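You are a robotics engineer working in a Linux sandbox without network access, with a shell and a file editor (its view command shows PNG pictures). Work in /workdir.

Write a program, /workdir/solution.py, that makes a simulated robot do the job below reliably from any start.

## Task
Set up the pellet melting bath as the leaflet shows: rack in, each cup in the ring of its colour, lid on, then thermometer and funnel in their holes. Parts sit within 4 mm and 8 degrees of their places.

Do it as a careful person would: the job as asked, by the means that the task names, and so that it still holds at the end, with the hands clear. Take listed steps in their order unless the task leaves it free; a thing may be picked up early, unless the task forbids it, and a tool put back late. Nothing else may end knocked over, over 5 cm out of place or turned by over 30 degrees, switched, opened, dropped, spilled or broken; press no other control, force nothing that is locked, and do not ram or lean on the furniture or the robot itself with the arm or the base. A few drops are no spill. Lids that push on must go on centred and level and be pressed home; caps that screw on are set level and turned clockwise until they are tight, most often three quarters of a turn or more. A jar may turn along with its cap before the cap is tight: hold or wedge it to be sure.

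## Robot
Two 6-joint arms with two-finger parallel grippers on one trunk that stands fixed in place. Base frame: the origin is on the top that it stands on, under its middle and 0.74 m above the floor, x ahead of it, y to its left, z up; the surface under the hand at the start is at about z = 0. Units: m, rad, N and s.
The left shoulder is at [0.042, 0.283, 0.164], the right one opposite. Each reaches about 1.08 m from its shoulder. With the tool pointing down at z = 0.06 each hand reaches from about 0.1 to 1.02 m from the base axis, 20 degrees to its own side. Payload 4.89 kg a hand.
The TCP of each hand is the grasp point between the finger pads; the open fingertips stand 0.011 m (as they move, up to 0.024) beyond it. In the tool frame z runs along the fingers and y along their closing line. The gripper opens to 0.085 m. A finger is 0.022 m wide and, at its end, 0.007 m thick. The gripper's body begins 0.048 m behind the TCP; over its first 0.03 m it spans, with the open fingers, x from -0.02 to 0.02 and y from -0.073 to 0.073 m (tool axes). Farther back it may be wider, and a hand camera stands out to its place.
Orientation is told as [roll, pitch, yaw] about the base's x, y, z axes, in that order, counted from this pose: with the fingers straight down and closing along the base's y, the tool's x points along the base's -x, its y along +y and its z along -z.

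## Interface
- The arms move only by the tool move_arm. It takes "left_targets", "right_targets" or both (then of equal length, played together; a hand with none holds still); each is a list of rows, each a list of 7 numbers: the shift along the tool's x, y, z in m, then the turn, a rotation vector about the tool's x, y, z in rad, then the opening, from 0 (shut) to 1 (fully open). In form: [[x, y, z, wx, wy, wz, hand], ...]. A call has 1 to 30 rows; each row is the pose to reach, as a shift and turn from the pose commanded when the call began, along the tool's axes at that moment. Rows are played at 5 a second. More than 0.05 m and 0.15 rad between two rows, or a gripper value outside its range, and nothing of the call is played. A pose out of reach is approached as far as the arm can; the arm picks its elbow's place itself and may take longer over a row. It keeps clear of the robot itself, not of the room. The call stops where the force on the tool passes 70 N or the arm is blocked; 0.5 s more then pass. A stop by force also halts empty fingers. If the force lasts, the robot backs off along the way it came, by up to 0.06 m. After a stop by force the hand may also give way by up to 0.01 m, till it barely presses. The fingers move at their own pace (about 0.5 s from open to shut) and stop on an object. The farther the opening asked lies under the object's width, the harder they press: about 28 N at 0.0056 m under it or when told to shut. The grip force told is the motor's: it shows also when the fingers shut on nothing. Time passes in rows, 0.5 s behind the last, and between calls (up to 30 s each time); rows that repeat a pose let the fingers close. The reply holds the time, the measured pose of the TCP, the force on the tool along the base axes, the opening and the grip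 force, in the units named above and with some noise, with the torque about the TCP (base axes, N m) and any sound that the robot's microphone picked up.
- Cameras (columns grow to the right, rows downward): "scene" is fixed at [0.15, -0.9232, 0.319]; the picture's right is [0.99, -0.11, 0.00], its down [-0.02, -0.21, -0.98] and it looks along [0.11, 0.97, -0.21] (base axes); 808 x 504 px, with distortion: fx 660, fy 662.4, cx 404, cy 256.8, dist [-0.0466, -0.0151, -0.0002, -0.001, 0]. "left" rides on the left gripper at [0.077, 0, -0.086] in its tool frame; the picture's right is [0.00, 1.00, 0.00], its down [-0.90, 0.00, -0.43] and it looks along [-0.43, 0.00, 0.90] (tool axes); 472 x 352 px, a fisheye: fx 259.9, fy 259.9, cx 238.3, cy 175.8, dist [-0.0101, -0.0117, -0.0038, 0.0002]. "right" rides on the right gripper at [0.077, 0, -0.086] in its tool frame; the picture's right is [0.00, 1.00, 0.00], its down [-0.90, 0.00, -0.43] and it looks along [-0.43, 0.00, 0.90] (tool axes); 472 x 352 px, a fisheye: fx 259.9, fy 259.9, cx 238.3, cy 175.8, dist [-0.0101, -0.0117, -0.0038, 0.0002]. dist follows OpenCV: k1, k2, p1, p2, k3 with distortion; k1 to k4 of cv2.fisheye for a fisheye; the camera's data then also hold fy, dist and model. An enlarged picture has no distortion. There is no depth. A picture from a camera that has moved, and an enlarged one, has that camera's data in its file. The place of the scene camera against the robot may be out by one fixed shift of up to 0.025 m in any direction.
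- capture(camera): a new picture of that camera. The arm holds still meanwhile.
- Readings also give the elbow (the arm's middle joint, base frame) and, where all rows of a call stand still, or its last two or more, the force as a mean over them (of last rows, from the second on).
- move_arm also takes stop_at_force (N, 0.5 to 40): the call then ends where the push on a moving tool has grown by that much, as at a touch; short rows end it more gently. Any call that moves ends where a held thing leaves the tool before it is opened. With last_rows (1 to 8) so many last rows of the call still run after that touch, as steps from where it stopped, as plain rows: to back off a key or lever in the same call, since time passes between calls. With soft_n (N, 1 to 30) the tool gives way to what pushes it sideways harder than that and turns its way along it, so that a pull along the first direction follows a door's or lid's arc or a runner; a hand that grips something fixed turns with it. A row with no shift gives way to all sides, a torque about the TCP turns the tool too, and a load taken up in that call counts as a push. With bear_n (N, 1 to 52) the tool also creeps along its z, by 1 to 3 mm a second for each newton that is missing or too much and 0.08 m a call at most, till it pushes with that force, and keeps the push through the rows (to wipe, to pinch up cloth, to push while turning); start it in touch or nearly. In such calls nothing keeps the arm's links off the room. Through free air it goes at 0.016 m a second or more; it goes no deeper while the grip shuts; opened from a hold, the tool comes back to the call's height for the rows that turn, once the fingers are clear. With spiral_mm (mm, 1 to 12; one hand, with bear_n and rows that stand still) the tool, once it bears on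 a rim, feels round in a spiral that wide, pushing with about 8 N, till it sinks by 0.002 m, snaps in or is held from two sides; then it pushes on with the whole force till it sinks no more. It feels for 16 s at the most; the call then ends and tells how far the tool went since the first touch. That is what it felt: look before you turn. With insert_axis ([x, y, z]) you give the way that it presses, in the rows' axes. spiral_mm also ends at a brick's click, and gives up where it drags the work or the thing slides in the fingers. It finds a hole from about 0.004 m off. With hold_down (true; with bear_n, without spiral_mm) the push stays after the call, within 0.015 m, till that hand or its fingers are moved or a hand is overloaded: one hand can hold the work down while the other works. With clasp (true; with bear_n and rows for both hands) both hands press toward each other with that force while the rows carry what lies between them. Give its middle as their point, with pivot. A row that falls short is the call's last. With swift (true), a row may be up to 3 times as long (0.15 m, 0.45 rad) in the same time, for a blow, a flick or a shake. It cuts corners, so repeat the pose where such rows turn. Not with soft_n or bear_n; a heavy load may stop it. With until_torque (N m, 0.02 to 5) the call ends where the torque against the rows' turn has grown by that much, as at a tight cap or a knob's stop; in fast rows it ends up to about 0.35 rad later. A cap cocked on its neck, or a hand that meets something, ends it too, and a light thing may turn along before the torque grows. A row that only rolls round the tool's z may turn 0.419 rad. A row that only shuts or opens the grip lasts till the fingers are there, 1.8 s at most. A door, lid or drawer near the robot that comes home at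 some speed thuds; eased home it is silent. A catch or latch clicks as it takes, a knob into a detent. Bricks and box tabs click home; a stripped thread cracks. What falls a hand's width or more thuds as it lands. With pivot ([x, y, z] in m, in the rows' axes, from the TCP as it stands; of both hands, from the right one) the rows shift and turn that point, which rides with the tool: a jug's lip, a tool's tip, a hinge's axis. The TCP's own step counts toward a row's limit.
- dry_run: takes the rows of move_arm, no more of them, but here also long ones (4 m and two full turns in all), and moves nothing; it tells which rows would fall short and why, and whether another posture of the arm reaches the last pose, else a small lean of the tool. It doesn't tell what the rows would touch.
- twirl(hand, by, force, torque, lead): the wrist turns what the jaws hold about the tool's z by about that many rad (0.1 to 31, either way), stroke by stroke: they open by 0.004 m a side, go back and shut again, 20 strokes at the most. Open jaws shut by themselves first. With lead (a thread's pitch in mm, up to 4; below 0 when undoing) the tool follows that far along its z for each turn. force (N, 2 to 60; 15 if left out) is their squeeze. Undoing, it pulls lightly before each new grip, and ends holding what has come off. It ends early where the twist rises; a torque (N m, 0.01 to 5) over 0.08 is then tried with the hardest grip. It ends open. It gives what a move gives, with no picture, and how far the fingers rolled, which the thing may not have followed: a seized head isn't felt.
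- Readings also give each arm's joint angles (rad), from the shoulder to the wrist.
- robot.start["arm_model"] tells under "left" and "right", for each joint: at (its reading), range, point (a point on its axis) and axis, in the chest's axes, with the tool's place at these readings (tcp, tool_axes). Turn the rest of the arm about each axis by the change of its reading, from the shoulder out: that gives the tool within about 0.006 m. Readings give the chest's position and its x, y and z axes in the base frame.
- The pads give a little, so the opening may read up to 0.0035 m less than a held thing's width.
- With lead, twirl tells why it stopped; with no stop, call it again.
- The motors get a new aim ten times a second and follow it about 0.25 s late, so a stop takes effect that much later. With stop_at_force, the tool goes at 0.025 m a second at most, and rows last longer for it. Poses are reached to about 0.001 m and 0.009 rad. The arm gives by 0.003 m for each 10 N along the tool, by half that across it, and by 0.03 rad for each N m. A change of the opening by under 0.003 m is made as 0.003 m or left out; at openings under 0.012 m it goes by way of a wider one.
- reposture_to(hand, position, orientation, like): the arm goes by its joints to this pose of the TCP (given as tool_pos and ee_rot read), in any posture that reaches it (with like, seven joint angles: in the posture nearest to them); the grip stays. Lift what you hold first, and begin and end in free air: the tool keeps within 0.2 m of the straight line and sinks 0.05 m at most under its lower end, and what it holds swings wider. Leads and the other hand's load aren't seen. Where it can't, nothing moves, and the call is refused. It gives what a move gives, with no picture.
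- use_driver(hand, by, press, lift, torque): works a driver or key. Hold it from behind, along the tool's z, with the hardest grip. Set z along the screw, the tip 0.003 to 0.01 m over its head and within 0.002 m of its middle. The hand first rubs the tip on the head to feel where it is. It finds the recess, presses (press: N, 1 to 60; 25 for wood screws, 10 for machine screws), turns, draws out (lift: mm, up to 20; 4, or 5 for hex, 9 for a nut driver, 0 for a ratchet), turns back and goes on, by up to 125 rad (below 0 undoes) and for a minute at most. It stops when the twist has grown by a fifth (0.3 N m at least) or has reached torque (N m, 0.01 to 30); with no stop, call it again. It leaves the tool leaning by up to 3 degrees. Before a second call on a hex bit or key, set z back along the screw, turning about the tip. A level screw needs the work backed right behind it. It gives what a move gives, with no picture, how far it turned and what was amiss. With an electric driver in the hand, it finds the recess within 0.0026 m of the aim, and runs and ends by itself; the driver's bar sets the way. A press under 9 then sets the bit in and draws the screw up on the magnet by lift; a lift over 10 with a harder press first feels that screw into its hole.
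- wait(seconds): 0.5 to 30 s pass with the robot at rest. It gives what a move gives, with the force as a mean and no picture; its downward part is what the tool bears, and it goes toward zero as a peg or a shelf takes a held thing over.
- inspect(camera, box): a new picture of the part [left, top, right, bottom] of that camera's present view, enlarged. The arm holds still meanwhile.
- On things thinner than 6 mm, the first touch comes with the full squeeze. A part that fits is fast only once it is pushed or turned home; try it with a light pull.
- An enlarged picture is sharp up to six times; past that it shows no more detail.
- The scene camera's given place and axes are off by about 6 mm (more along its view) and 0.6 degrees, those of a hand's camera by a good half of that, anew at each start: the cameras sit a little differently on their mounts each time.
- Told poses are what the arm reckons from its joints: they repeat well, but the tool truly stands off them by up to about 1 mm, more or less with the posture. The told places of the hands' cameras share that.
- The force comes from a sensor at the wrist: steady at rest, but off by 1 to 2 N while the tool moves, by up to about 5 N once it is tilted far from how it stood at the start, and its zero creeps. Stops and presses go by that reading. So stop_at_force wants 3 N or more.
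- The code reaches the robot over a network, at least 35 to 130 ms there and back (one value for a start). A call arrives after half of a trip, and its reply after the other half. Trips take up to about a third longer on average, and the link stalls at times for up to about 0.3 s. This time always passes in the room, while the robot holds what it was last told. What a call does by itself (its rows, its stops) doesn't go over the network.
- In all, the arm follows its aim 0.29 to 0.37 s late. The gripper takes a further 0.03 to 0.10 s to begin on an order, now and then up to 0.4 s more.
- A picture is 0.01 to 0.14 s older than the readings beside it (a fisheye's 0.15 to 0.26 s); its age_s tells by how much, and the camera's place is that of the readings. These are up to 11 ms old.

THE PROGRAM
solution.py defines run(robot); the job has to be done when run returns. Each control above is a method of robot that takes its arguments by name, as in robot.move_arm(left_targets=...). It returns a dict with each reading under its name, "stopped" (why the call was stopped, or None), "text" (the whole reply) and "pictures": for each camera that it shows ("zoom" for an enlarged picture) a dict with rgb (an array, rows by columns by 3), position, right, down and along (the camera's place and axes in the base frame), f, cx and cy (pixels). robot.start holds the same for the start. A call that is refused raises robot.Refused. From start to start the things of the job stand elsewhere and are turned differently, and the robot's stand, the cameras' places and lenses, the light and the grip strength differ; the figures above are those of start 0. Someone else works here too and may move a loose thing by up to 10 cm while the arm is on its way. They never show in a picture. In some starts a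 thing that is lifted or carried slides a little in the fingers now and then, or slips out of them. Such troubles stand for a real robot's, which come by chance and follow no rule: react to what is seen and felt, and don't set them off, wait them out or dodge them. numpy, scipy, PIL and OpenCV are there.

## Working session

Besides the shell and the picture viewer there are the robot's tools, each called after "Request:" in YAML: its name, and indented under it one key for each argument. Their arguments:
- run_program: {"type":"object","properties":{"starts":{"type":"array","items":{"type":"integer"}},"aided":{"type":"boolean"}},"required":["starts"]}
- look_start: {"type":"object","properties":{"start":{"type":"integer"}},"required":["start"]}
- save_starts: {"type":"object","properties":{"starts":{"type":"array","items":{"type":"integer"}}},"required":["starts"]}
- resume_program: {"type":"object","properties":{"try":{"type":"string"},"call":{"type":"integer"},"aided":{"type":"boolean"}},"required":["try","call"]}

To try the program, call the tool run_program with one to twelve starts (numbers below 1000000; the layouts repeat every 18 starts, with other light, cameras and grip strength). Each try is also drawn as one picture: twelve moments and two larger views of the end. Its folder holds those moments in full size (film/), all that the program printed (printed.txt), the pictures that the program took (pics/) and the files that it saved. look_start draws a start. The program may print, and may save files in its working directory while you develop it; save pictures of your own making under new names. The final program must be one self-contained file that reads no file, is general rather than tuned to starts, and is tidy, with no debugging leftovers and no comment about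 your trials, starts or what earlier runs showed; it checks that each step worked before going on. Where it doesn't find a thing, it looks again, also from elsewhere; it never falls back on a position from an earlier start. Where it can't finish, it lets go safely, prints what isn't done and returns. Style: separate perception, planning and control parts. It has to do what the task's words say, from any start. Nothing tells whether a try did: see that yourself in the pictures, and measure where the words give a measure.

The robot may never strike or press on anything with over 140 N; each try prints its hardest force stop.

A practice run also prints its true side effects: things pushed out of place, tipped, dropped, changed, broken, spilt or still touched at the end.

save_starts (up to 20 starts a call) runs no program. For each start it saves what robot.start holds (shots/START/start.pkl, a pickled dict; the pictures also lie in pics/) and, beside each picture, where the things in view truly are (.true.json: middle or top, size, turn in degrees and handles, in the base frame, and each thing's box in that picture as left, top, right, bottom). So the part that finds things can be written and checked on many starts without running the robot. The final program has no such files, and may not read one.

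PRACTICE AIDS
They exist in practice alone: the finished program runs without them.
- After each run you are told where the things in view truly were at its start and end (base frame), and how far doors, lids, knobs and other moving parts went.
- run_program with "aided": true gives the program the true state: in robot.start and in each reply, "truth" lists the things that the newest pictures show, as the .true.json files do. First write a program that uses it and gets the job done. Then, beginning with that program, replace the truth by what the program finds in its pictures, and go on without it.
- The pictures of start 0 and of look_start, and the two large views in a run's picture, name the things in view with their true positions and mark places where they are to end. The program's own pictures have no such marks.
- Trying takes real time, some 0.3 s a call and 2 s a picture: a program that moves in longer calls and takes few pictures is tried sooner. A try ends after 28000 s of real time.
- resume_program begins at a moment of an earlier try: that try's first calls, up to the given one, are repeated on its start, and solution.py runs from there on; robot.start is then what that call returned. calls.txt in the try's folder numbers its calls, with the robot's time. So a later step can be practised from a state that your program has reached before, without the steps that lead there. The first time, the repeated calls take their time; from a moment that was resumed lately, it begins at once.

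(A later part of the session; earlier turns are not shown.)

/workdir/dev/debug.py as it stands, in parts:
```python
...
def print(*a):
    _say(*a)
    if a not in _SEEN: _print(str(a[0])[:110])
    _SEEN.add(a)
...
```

Request:
run_program:
  starts: [212,213,214,215,216,217,318,321,324,327,330,333]

```text
start 212: the program ran to its end; ended at 458 s after 297 calls; force stops 0; side effects: none; picture: runs/031_start212/film.png
truly, at the start (base frame, m): cup rack middle [0.384, 0.17, 0.043], turned -46.0 degrees; white pellet cup middle [0.205, -0.29, 0.039], turned -113.0 degrees; brown pellet cup middle [0.457, 0.003, 0.03], turned -149.0 degrees; yellow pellet cup middle [0.232, -0.391, 0.039], turned -178.0 degrees; black pellet cup middle [0.232, -0.027, 0.039], turned 7.0 degrees; bath lid middle [0.346, -0.3, 0.042], turned -90.0 degrees; dial thermometer middle [0.212, 0.29, 0.016], turned 109.0 degrees; filling funnel middle [0.238, 0.15, 0.068], turned -90.0 degrees; bath leaflet middle [0.616, -0.053, 0.133], turned -91.0 degrees; melting bath middle [0.346, -0.055, 0.033], turned -90.0 degrees; bath board middle [0.31, -0.055, 0.04], turned -90.0 degrees
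truly, at the end (base frame, m): bath lid middle [0.346, -0.055, 0.083], turned -90.0 degrees; dial thermometer middle [0.345, 0.022, 0.076], turned -90.0 degrees; filling funnel middle [0.346, -0.131, 0.082], turned -105.0 degrees; red-jointed horn segment middle [0.413, -0.481, 0.026], turned -109.0 degrees; red-jointed horn segment middle [0.324, -0.519, 0.027], turned -62.0 degrees; red-jointed horn segment middle [0.415, -0.57, 0.027], turned -81.0 degrees
The bath is set up.

start 213: the program ran to its end; ended at 498 s after 325 calls; force stops 0; side effects: none; picture: runs/031_start213/film.png
truly, at the start (base frame, m): cup rack middle [0.356, 0.244, 0.039], turned -106.0 degrees; white pellet cup middle [0.238, -0.418, 0.039], turned 140.0 degrees; brown pellet cup middle [0.207, -0.097, 0.039], turned 89.0 degrees; yellow pellet cup middle [0.208, -0.345, 0.039], turned 41.0 degrees; black pellet cup middle [0.219, -0.277, 0.039], turned -77.0 degrees; bath lid middle [0.346, -0.35, 0.042], turned -90.0 degrees; dial thermometer middle [0.22, 0.249, 0.015], turned 84.0 degrees; filling funnel middle [0.238, 0.1, 0.068], turned -90.0 degrees; bath leaflet middle [0.571, -0.152, 0.133], turned -85.0 degrees; melting bath middle [0.346, -0.105, 0.033], turned -90.0 degrees; red-jointed horn segment middle [0.413, -0.531, 0.026], turned -109.0 degrees; bath board middle [0.31, -0.105, 0.04], turned -90.0 degrees
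truly, at the end (base frame, m): bath lid middle [0.346, -0.106, 0.083], turned -90.0 degrees; dial thermometer middle [0.346, -0.029, 0.076], turned -90.0 degrees; filling funnel middle [0.346, -0.181, 0.082], turned -136.0 degrees; red-jointed horn segment middle [0.413, -0.531, 0.026], turned -109.0 degrees; bath leaflet middle [0.571, -0.152, 0.133], turned -85.0 degrees; red-jointed horn segment middle [0.324, -0.569, 0.027], turned -62.0 degrees
The bath is set up.

start 214: the program ran to its end; ended at 476 s after 312 calls; force stops 0; side effects: none; picture: runs/031_start214/film.png
truly, at the start (base frame, m): cup rack middle [0.398, 0.202, 0.039], turned 158.0 degrees; white pellet cup middle [0.205, -0.383, 0.039], turned -4.0 degrees; brown pellet cup middle [0.455, -0.217, 0.03], turned 89.0 degrees; yellow pellet cup middle [0.235, -0.15, 0.039], turned 0.0 degrees; black pellet cup middle [0.206, -0.074, 0.039], turned 91.0 degrees; bath lid middle [0.346, -0.35, 0.042], turned -90.0 degrees; dial thermometer middle [0.211, 0.198, 0.02], turned -179.0 degrees; filling funnel middle [0.238, 0.1, 0.068], turned -90.0 degrees; bath leaflet middle [0.604, -0.123, 0.133], turned -90.0 degrees; melting bath middle [0.346, -0.105, 0.033], turned -90.0 degrees; bath board middle [0.31, -0.105, 0.04], turned -90.0 degrees
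truly, at the end (base frame, m): cup rack middle [0.347, -0.105, 0.05], turned -90.0 degrees; white pellet cup middle [0.32, -0.069, 0.046], turned 117.0 degrees; brown pellet cup middle [0.32, -0.141, 0.046], turned 103.0 degrees; yellow pellet cup middle [0.374, -0.069, 0.046], turned 0.0 degrees; black pellet cup middle [0.374, -0.141, 0.046], turned 61.0 degrees; bath lid middle [0.346, -0.105, 0.083], turned -90.0 degrees; dial thermometer middle [0.346, -0.028, 0.076], turned -90.0 degrees; filling funnel middle [0.346, -0.18, 0.082], turned -136.0 degrees; red-jointed horn segment middle [0.413, -0.531, 0.026], turned -109.0 degrees; red-jointed horn segment middle [0.324, -0.569, 0.027], turned -62.0 degrees
The bath is set up.

start 215: the program ran to its end; ended at 455 s after 297 calls; force stops 0; side effects: none; picture: runs/031_start215/film.png
truly, at the start (base frame, m): cup rack middle [0.388, 0.134, 0.039], turned -176.0 degrees; white pellet cup middle [0.235, -0.34, 0.039], turned -90.0 degrees; brown pellet cup middle [0.278, 0.033, 0.039], turned -65.0 degrees; yellow pellet cup middle [0.223, -0.248, 0.039], turned -170.0 degrees; black pellet cup middle [0.222, -0.131, 0.039], turned 47.0 degrees; bath lid middle [0.346, -0.35, 0.042], turned -90.0 degrees; dial thermometer middle [0.324, 0.229, 0.015], turned 166.0 degrees; filling funnel middle [0.238, 0.1, 0.068], turned -90.0 degrees; bath leaflet middle [0.566, -0.178, 0.133], turned -99.0 degrees; melting bath middle [0.346, -0.105, 0.033], turned -90.0 degrees; bath board middle [0.31, -0.105, 0.04], turned -90.0 degrees; red-jointed horn segment middle [0.413, -0.531, 0.026], turned -109.0 degrees
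truly, at the end (base frame, m): bath lid middle [0.346, -0.106, 0.083], turned -90.0 degrees; dial thermometer middle [0.346, -0.029, 0.076], turned -91.0 degrees; filling funnel middle [0.345, -0.182, 0.082], turned -135.0 degrees; bath leaflet middle [0.566, -0.178, 0.133], turned -99.0 degrees; red-jointed horn segment middle [0.413, -0.531, 0.026], turned -109.0 degrees; red-jointed horn segment middle [0.324, -0.569, 0.027], turned -62.0 degrees
The bath is set up.

start 216: the program ran to its end; ended at 528 s after 332 calls; force stops 0; side effects: none; picture: runs/031_start216/film.png
truly, at the start (base frame, m): cup rack middle [0.377, 0.183, 0.039], turned 81.0 degrees; white pellet cup middle [0.248, -0.119, 0.039], turned -87.0 degrees; brown pellet cup middle [0.212, -0.03, 0.039], turned -112.0 degrees; yellow pellet cup middle [0.212, -0.411, 0.039], turned -97.0 degrees; black pellet cup middle [0.205, -0.247, 0.039], turned 36.0 degrees; bath lid middle [0.346, -0.35, 0.042], turned -90.0 degrees; dial thermometer middle [0.25, 0.227, 0.015], turned 4.0 degrees; filling funnel middle [0.238, 0.1, 0.068], turned -90.0 degrees; bath leaflet middle [0.587, -0.149, 0.133], turned -84.0 degrees; melting bath middle [0.346, -0.105, 0.033], turned -90.0 degrees; red-jointed horn segment middle [0.413, -0.531, 0.026], turned -109.0 degrees; bath board middle [0.31, -0.105, 0.04], turned -90.0 degrees
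truly, at the end (base frame, m): bath lid middle [0.347, -0.105, 0.083], turned -90.0 degrees; dial thermometer middle [0.346, -0.03, 0.076], turned -89.0 degrees; filling funnel middle [0.347, -0.181, 0.082], turned -135.0 degrees; red-jointed horn segment middle [0.413, -0.531, 0.026], turned -109.0 degrees; bath leaflet middle [0.587, -0.149, 0.133], turned -84.0 degrees; red-jointed horn segment middle [0.324, -0.569, 0.027], turned -62.0 degrees
The bath is set up.

start 217: the program ran to its end; ended at 548 s after 353 calls; force stops 0; side effects: none; picture: runs/031_start217/film.png
truly, at the start (base frame, m): cup rack middle [0.395, 0.24, 0.043], turned -105.0 degrees; white pellet cup middle [0.226, -0.196, 0.039], turned 68.0 degrees; brown pellet cup middle [0.217, 0.066, 0.039], turned 21.0 degrees; yellow pellet cup middle [0.453, -0.018, 0.03], turned 28.0 degrees; black pellet cup middle [0.229, -0.276, 0.039], turned 11.0 degrees; bath lid middle [0.371, -0.216, 0.042], turned -178.0 degrees; dial thermometer middle [0.207, 0.317, 0.015], turned -180.0 degrees; filling funnel middle [0.238, 0.2, 0.068], turned -90.0 degrees; bath leaflet middle [0.601, 0.053, 0.133], turned -90.0 degrees; melting bath middle [0.346, -0.005, 0.033], turned -90.0 degrees; bath board middle [0.31, -0.005, 0.04], turned -90.0 degrees; red-jointed horn segment middle [0.413, -0.43, 0.026], turned -109.0 degrees
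truly, at the end (base frame, m): bath lid middle [0.347, -0.005, 0.083], turned -90.0 degrees; dial thermometer middle [0.347, 0.072, 0.076], turned -91.0 degrees; filling funnel middle [0.346, -0.081, 0.082], turned -120.0 degrees; red-jointed horn segment middle [0.413, -0.43, 0.026], turned -109.0 degrees; red-jointed horn segment middle [0.325, -0.469, 0.027], turned -62.0 degrees; red-jointed horn segment middle [0.415, -0.52, 0.027], turned -81.0 degrees; red-jointed horn tip middle [0.333, -0.567, 0.036], turned -125.0 degrees; red-jointed horn segment middle [0.245, -0.496, 0.026], turned -104.0 degrees
Setback: the yellow cup isn't where it should be
The bath is set up.

start 318: the program ran to its end; ended at 495 s after 332 calls; force stops 0; side effects: none; picture: runs/031_start318/film.png
truly, at the start (base frame, m): cup rack middle [0.394, 0.092, 0.039], turned -172.0 degrees; white pellet cup middle [0.201, -0.062, 0.039], turned -6.0 degrees; brown pellet cup middle [0.219, 0.001, 0.039], turned 14.0 degrees; yellow pellet cup middle [0.208, -0.316, 0.039], turned 155.0 degrees; black pellet cup middle [0.458, -0.276, 0.03], turned -82.0 degrees; bath lid middle [0.346, -0.35, 0.042], turned -90.0 degrees; dial thermometer middle [0.213, 0.215, 0.015], turned -64.0 degrees; filling funnel middle [0.238, 0.1, 0.068], turned -90.0 degrees; bath leaflet middle [0.605, -0.09, 0.133], turned -90.0 degrees; melting bath middle [0.346, -0.105, 0.033], turned -90.0 degrees; bath board middle [0.31, -0.105, 0.04], turned -90.0 degrees; red-jointed horn segment middle [0.413, -0.531, 0.026], turned -109.0 degrees
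truly, at the end (base frame, m): bath lid middle [0.346, -0.105, 0.083], turned -90.0 degrees; dial thermometer middle [0.346, -0.03, 0.076], turned -90.0 degrees; filling funnel middle [0.347, -0.181, 0.082], turned -135.0 degrees; red-jointed horn segment middle [0.413, -0.531, 0.026], turned -109.0 degrees; red-jointed horn segment middle [0.324, -0.569, 0.027], turned -62.0 degrees
Setback: the lid isn't where it should be
The bath is set up.

start 321: the program ran to its end; ended at 505 s after 325 calls; force stops 0; side effects: none; picture: runs/031_start321/film.png
truly, at the start (base frame, m): cup rack middle [0.356, 0.244, 0.039], turned -105.0 degrees; white pellet cup middle [0.238, -0.418, 0.039], turned 140.0 degrees; brown pellet cup middle [0.207, -0.097, 0.039], turned 89.0 degrees; yellow pellet cup middle [0.208, -0.345, 0.039], turned 41.0 degrees; black pellet cup middle [0.219, -0.277, 0.039], turned -77.0 degrees; bath lid middle [0.346, -0.35, 0.042], turned -90.0 degrees; dial thermometer middle [0.22, 0.249, 0.015], turned 84.0 degrees; filling funnel middle [0.238, 0.1, 0.068], turned -90.0 degrees; bath leaflet middle [0.571, -0.152, 0.133], turned -85.0 degrees; red-jointed horn segment middle [0.413, -0.53, 0.026], turned -109.0 degrees; melting bath middle [0.346, -0.105, 0.033], turned -90.0 degrees
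truly, at the end (base frame, m): bath lid middle [0.346, -0.105, 0.083], turned -90.0 degrees; dial thermometer middle [0.346, -0.029, 0.076], turned -91.0 degrees; filling funnel middle [0.346, -0.181, 0.082], turned -136.0 degrees; red-jointed horn segment middle [0.413, -0.53, 0.026], turned -109.0 degrees; bath leaflet middle [0.571, -0.152, 0.133], turned -85.0 degrees; red-jointed horn segment middle [0.325, -0.569, 0.027], turned -62.0 degrees
The bath is set up.

start 324: the program ran to its end; ended at 530 s after 338 calls; force stops 0; side effects: none; picture: runs/031_start324/film.png
truly, at the start (base frame, m): cup rack middle [0.377, 0.183, 0.039], turned 81.0 degrees; white pellet cup middle [0.248, -0.119, 0.039], turned -87.0 degrees; brown pellet cup middle [0.212, -0.03, 0.039], turned -112.0 degrees; yellow pellet cup middle [0.212, -0.411, 0.039], turned -97.0 degrees; black pellet cup middle [0.205, -0.247, 0.039], turned 36.0 degrees; bath lid middle [0.346, -0.35, 0.042], turned -90.0 degrees; dial thermometer middle [0.25, 0.227, 0.015], turned 4.0 degrees; filling funnel middle [0.238, 0.1, 0.068], turned -90.0 degrees; bath leaflet middle [0.587, -0.149, 0.133], turned -83.0 degrees; red-jointed horn segment middle [0.413, -0.53, 0.026], turned -109.0 degrees
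truly, at the end (base frame, m): bath lid middle [0.347, -0.104, 0.083], turned -90.0 degrees; dial thermometer middle [0.347, -0.029, 0.076], turned -90.0 degrees; filling funnel middle [0.347, -0.18, 0.082], turned -136.0 degrees; red-jointed horn segment middle [0.413, -0.53, 0.026], turned -109.0 degrees; bath leaflet middle [0.587, -0.149, 0.133], turned -83.0 degrees; red-jointed horn segment middle [0.325, -0.569, 0.027], turned -62.0 degrees
The bath is set up.

start 327: the program ran to its end; ended at 516 s after 332 calls; force stops 0; side effects: none; picture: runs/031_start327/film.png
truly, at the start (base frame, m): cup rack middle [0.35, 0.13, 0.043], turned -90.0 degrees; white pellet cup middle [0.233, -0.438, 0.039], turned 108.0 degrees; brown pellet cup middle [0.206, -0.022, 0.039], turned 81.0 degrees; yellow pellet cup middle [0.211, -0.097, 0.039], turned -117.0 degrees; black pellet cup middle [0.23, -0.305, 0.039], turned 53.0 degrees; bath lid middle [0.346, -0.35, 0.042], turned -90.0 degrees; dial thermometer middle [0.285, 0.247, 0.016], turned -66.0 degrees; filling funnel middle [0.238, 0.1, 0.068], turned -90.0 degrees; bath leaflet middle [0.534, -0.091, 0.133], turned -91.0 degrees; red-jointed horn segment middle [0.413, -0.53, 0.026], turned -109.0 degrees
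truly, at the end (base frame, m): bath lid middle [0.346, -0.106, 0.083], turned -90.0 degrees; dial thermometer middle [0.346, -0.03, 0.076], turned -92.0 degrees; filling funnel middle [0.346, -0.181, 0.082], turned -136.0 degrees; red-jointed horn segment middle [0.413, -0.53, 0.026], turned -109.0 degrees; red-jointed horn segment middle [0.325, -0.569, 0.027], turned -62.0 degrees
The bath is set up.

start 330: the program ran to its end; ended at 449 s after 297 calls; force stops 0; side effects: none; picture: runs/031_start330/film.png
truly, at the start (base frame, m): cup rack middle [0.35, 0.18, 0.043], turned -90.0 degrees; white pellet cup middle [0.204, -0.376, 0.039], turned 116.0 degrees; brown pellet cup middle [0.202, -0.002, 0.039], turned -102.0 degrees; yellow pellet cup middle [0.235, -0.215, 0.039], turned -90.0 degrees; black pellet cup middle [0.224, -0.109, 0.039], turned 103.0 degrees; bath lid middle [0.346, -0.3, 0.042], turned -90.0 degrees; dial thermometer middle [0.286, 0.311, 0.015], turned -59.0 degrees; filling funnel middle [0.238, 0.15, 0.068], turned -90.0 degrees; bath leaflet middle [0.545, -0.135, 0.133], turned -92.0 degrees; melting bath middle [0.346, -0.055, 0.033], turned -90.0 degrees; bath board middle [0.31, -0.055, 0.04], turned -90.0 degrees
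truly, at the end (base frame, m): bath lid middle [0.346, -0.054, 0.083], turned -90.0 degrees; dial thermometer middle [0.346, 0.021, 0.076], turned -91.0 degrees; filling funnel middle [0.346, -0.13, 0.082], turned -105.0 degrees; red-jointed horn segment middle [0.413, -0.481, 0.026], turned -109.0 degrees; red-jointed horn segment middle [0.324, -0.519, 0.027], turned -62.0 degrees; bath leaflet middle [0.545, -0.135, 0.133], turned -92.0 degrees; red-jointed horn segment middle [0.415, -0.57, 0.027], turned -81.0 degrees
The bath is set up.

start 333: the program ran to its end; ended at 556 s after 355 calls; force stops 0; side effects: none; picture: runs/031_start333/film.png
truly, at the start (base frame, m): cup rack middle [0.376, 0.181, 0.043], turned 89.0 degrees; white pellet cup middle [0.231, -0.44, 0.039], turned -26.0 degrees; brown pellet cup middle [0.203, 0.022, 0.039], turned 50.0 degrees; yellow pellet cup middle [0.207, -0.088, 0.039], turned -178.0 degrees; black pellet cup middle [0.205, -0.193, 0.039], turned -79.0 degrees; bath lid middle [0.346, -0.35, 0.042], turned -90.0 degrees; dial thermometer middle [0.169, 0.293, 0.011], turned 169.0 degrees; filling funnel middle [0.238, 0.1, 0.068], turned -90.0 degrees; bath leaflet middle [0.603, -0.012, 0.133], turned -89.0 degrees; melting bath middle [0.346, -0.105, 0.033], turned -90.0 degrees; bath board middle [0.31, -0.105, 0.04], turned -90.0 degrees; red-jointed horn segment middle [0.413, -0.531, 0.026], turned -109.0 degrees
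truly, at the end (base frame, m): bath lid middle [0.346, -0.105, 0.083], turned -90.0 degrees; dial thermometer middle [0.346, -0.028, 0.076], turned -91.0 degrees; filling funnel middle [0.346, -0.181, 0.082], turned -136.0 degrees; red-jointed horn segment middle [0.413, -0.531, 0.026], turned -109.0 degrees; red-jointed horn segment middle [0.324, -0.569, 0.027], turned -62.0 degrees
Setback: the white cup isn't where it should be
The bath is set up.
```

```bash
cd /workdir && python dev/under_lid.py 031 .346,-.055 .346,-.105 .346,-.105 .346,-.105 .346,-.105 .346,-.005 .346,-.105 .346,-.105 .346,-.105 .346,-.105 .346,-.055 .346,-.105 && cmp solution.py runs/031_start333/solution.py && echo "solution.py is the tried one" && python - <<'E'
import ast,re,collections
s=open('/workdir/solution.py').read(); t=ast.parse(s)
words=collections.Counter(re.findall(r'\w+',s))
names=[n.name for n in ast.walk(t) if isinstance(n,(ast.FunctionDef,ast.ClassDef))]+[a.asname or a.name for n in ast.walk(t) if isinstance(n,(ast.Import,ast.ImportFrom)) for a in n.names]+[x.id for n in t.body if isinstance(n,ast.Assign) for g in n.targets for x in ast.walk(g) if isinstance(x,ast.Name)]
print('unused:',[n for n in names if words[n]<2])
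print('suspect:',re.findall(r'(?i).*(?:\bopen\(|pickle|truth|debug|trial|earlier run|imwrite|imread).*',s))
print('prints:',re.findall(r'.*\bprint\(.*',s))
E
```

```text
solution.py is the tried one
unused: []
suspect: ['        trials = [(spot, ATTITUDES[name]) for spot in self.paints.spots(model, taken, 6)]', '            trials = [(spot, [np.eye(3)]) for spot in self.rims', '                      if taken.clearances(spot)[0] > 12 * MM and self.paints.share(paint, spot) > 0.2][:6] + trials', '        for spot, attitudes in trials:']
prints: ['        print(f"Setback: {setback}")', '        print(f"Not in place: {\', \'.join(waiting)}" if waiting else "The bath is set up.")']
```

View /workdir/dev/under_lid.png

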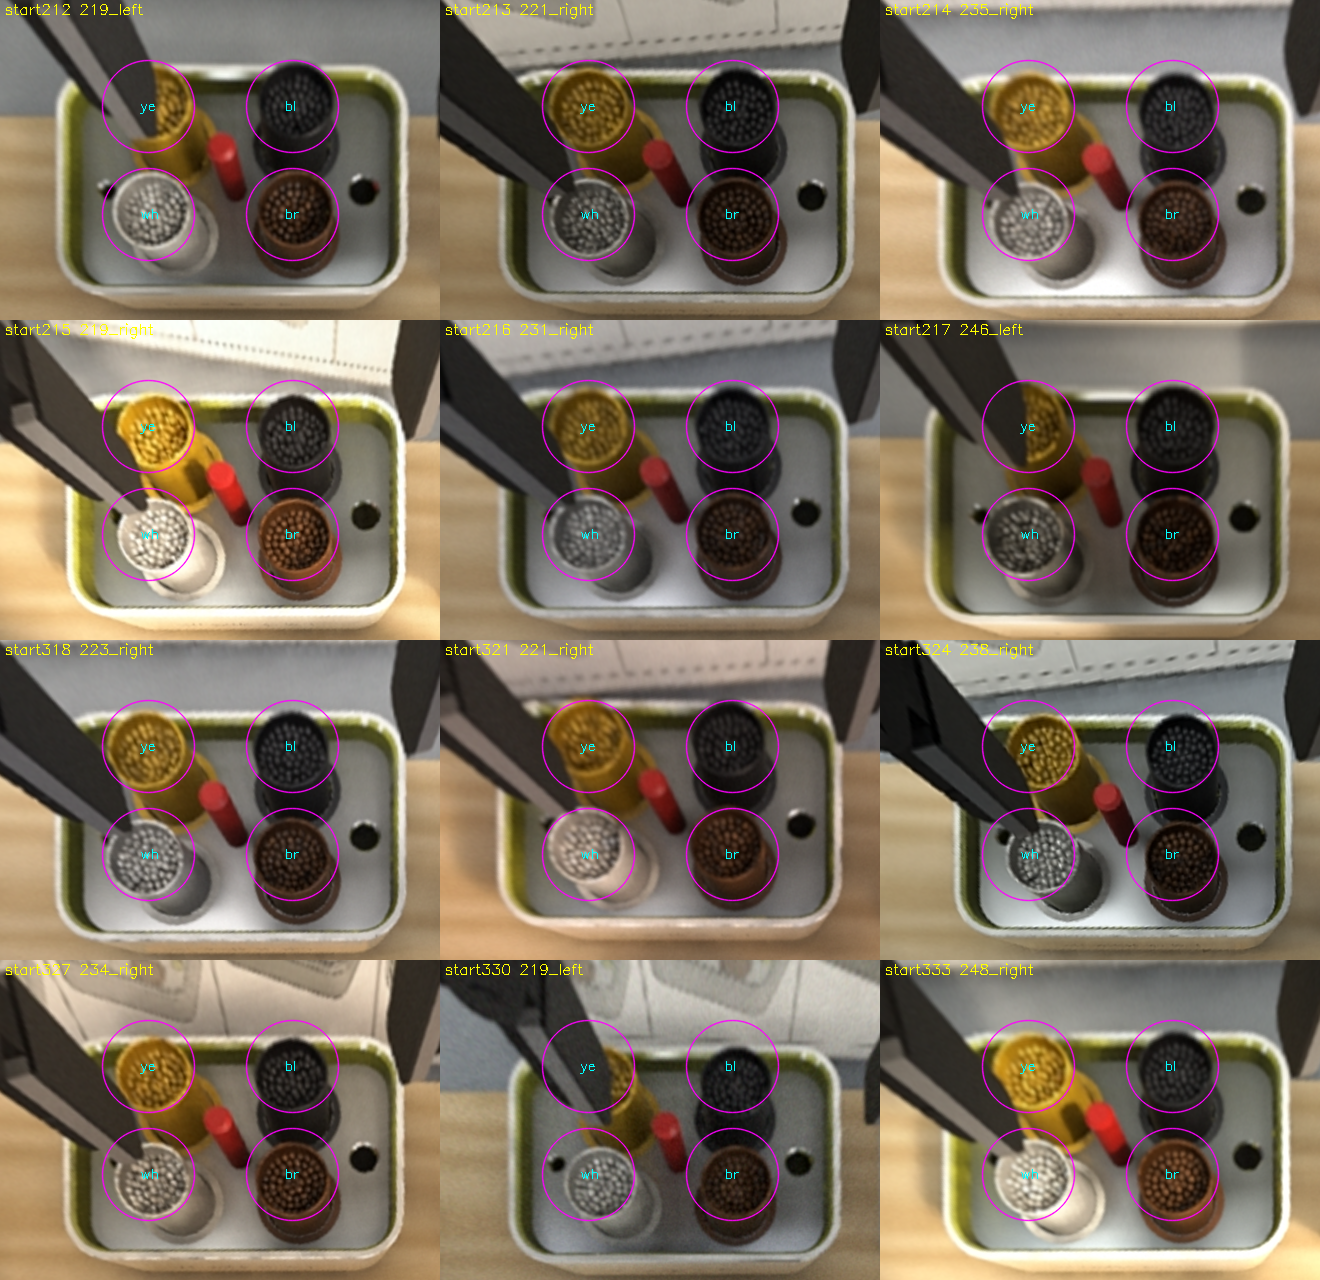

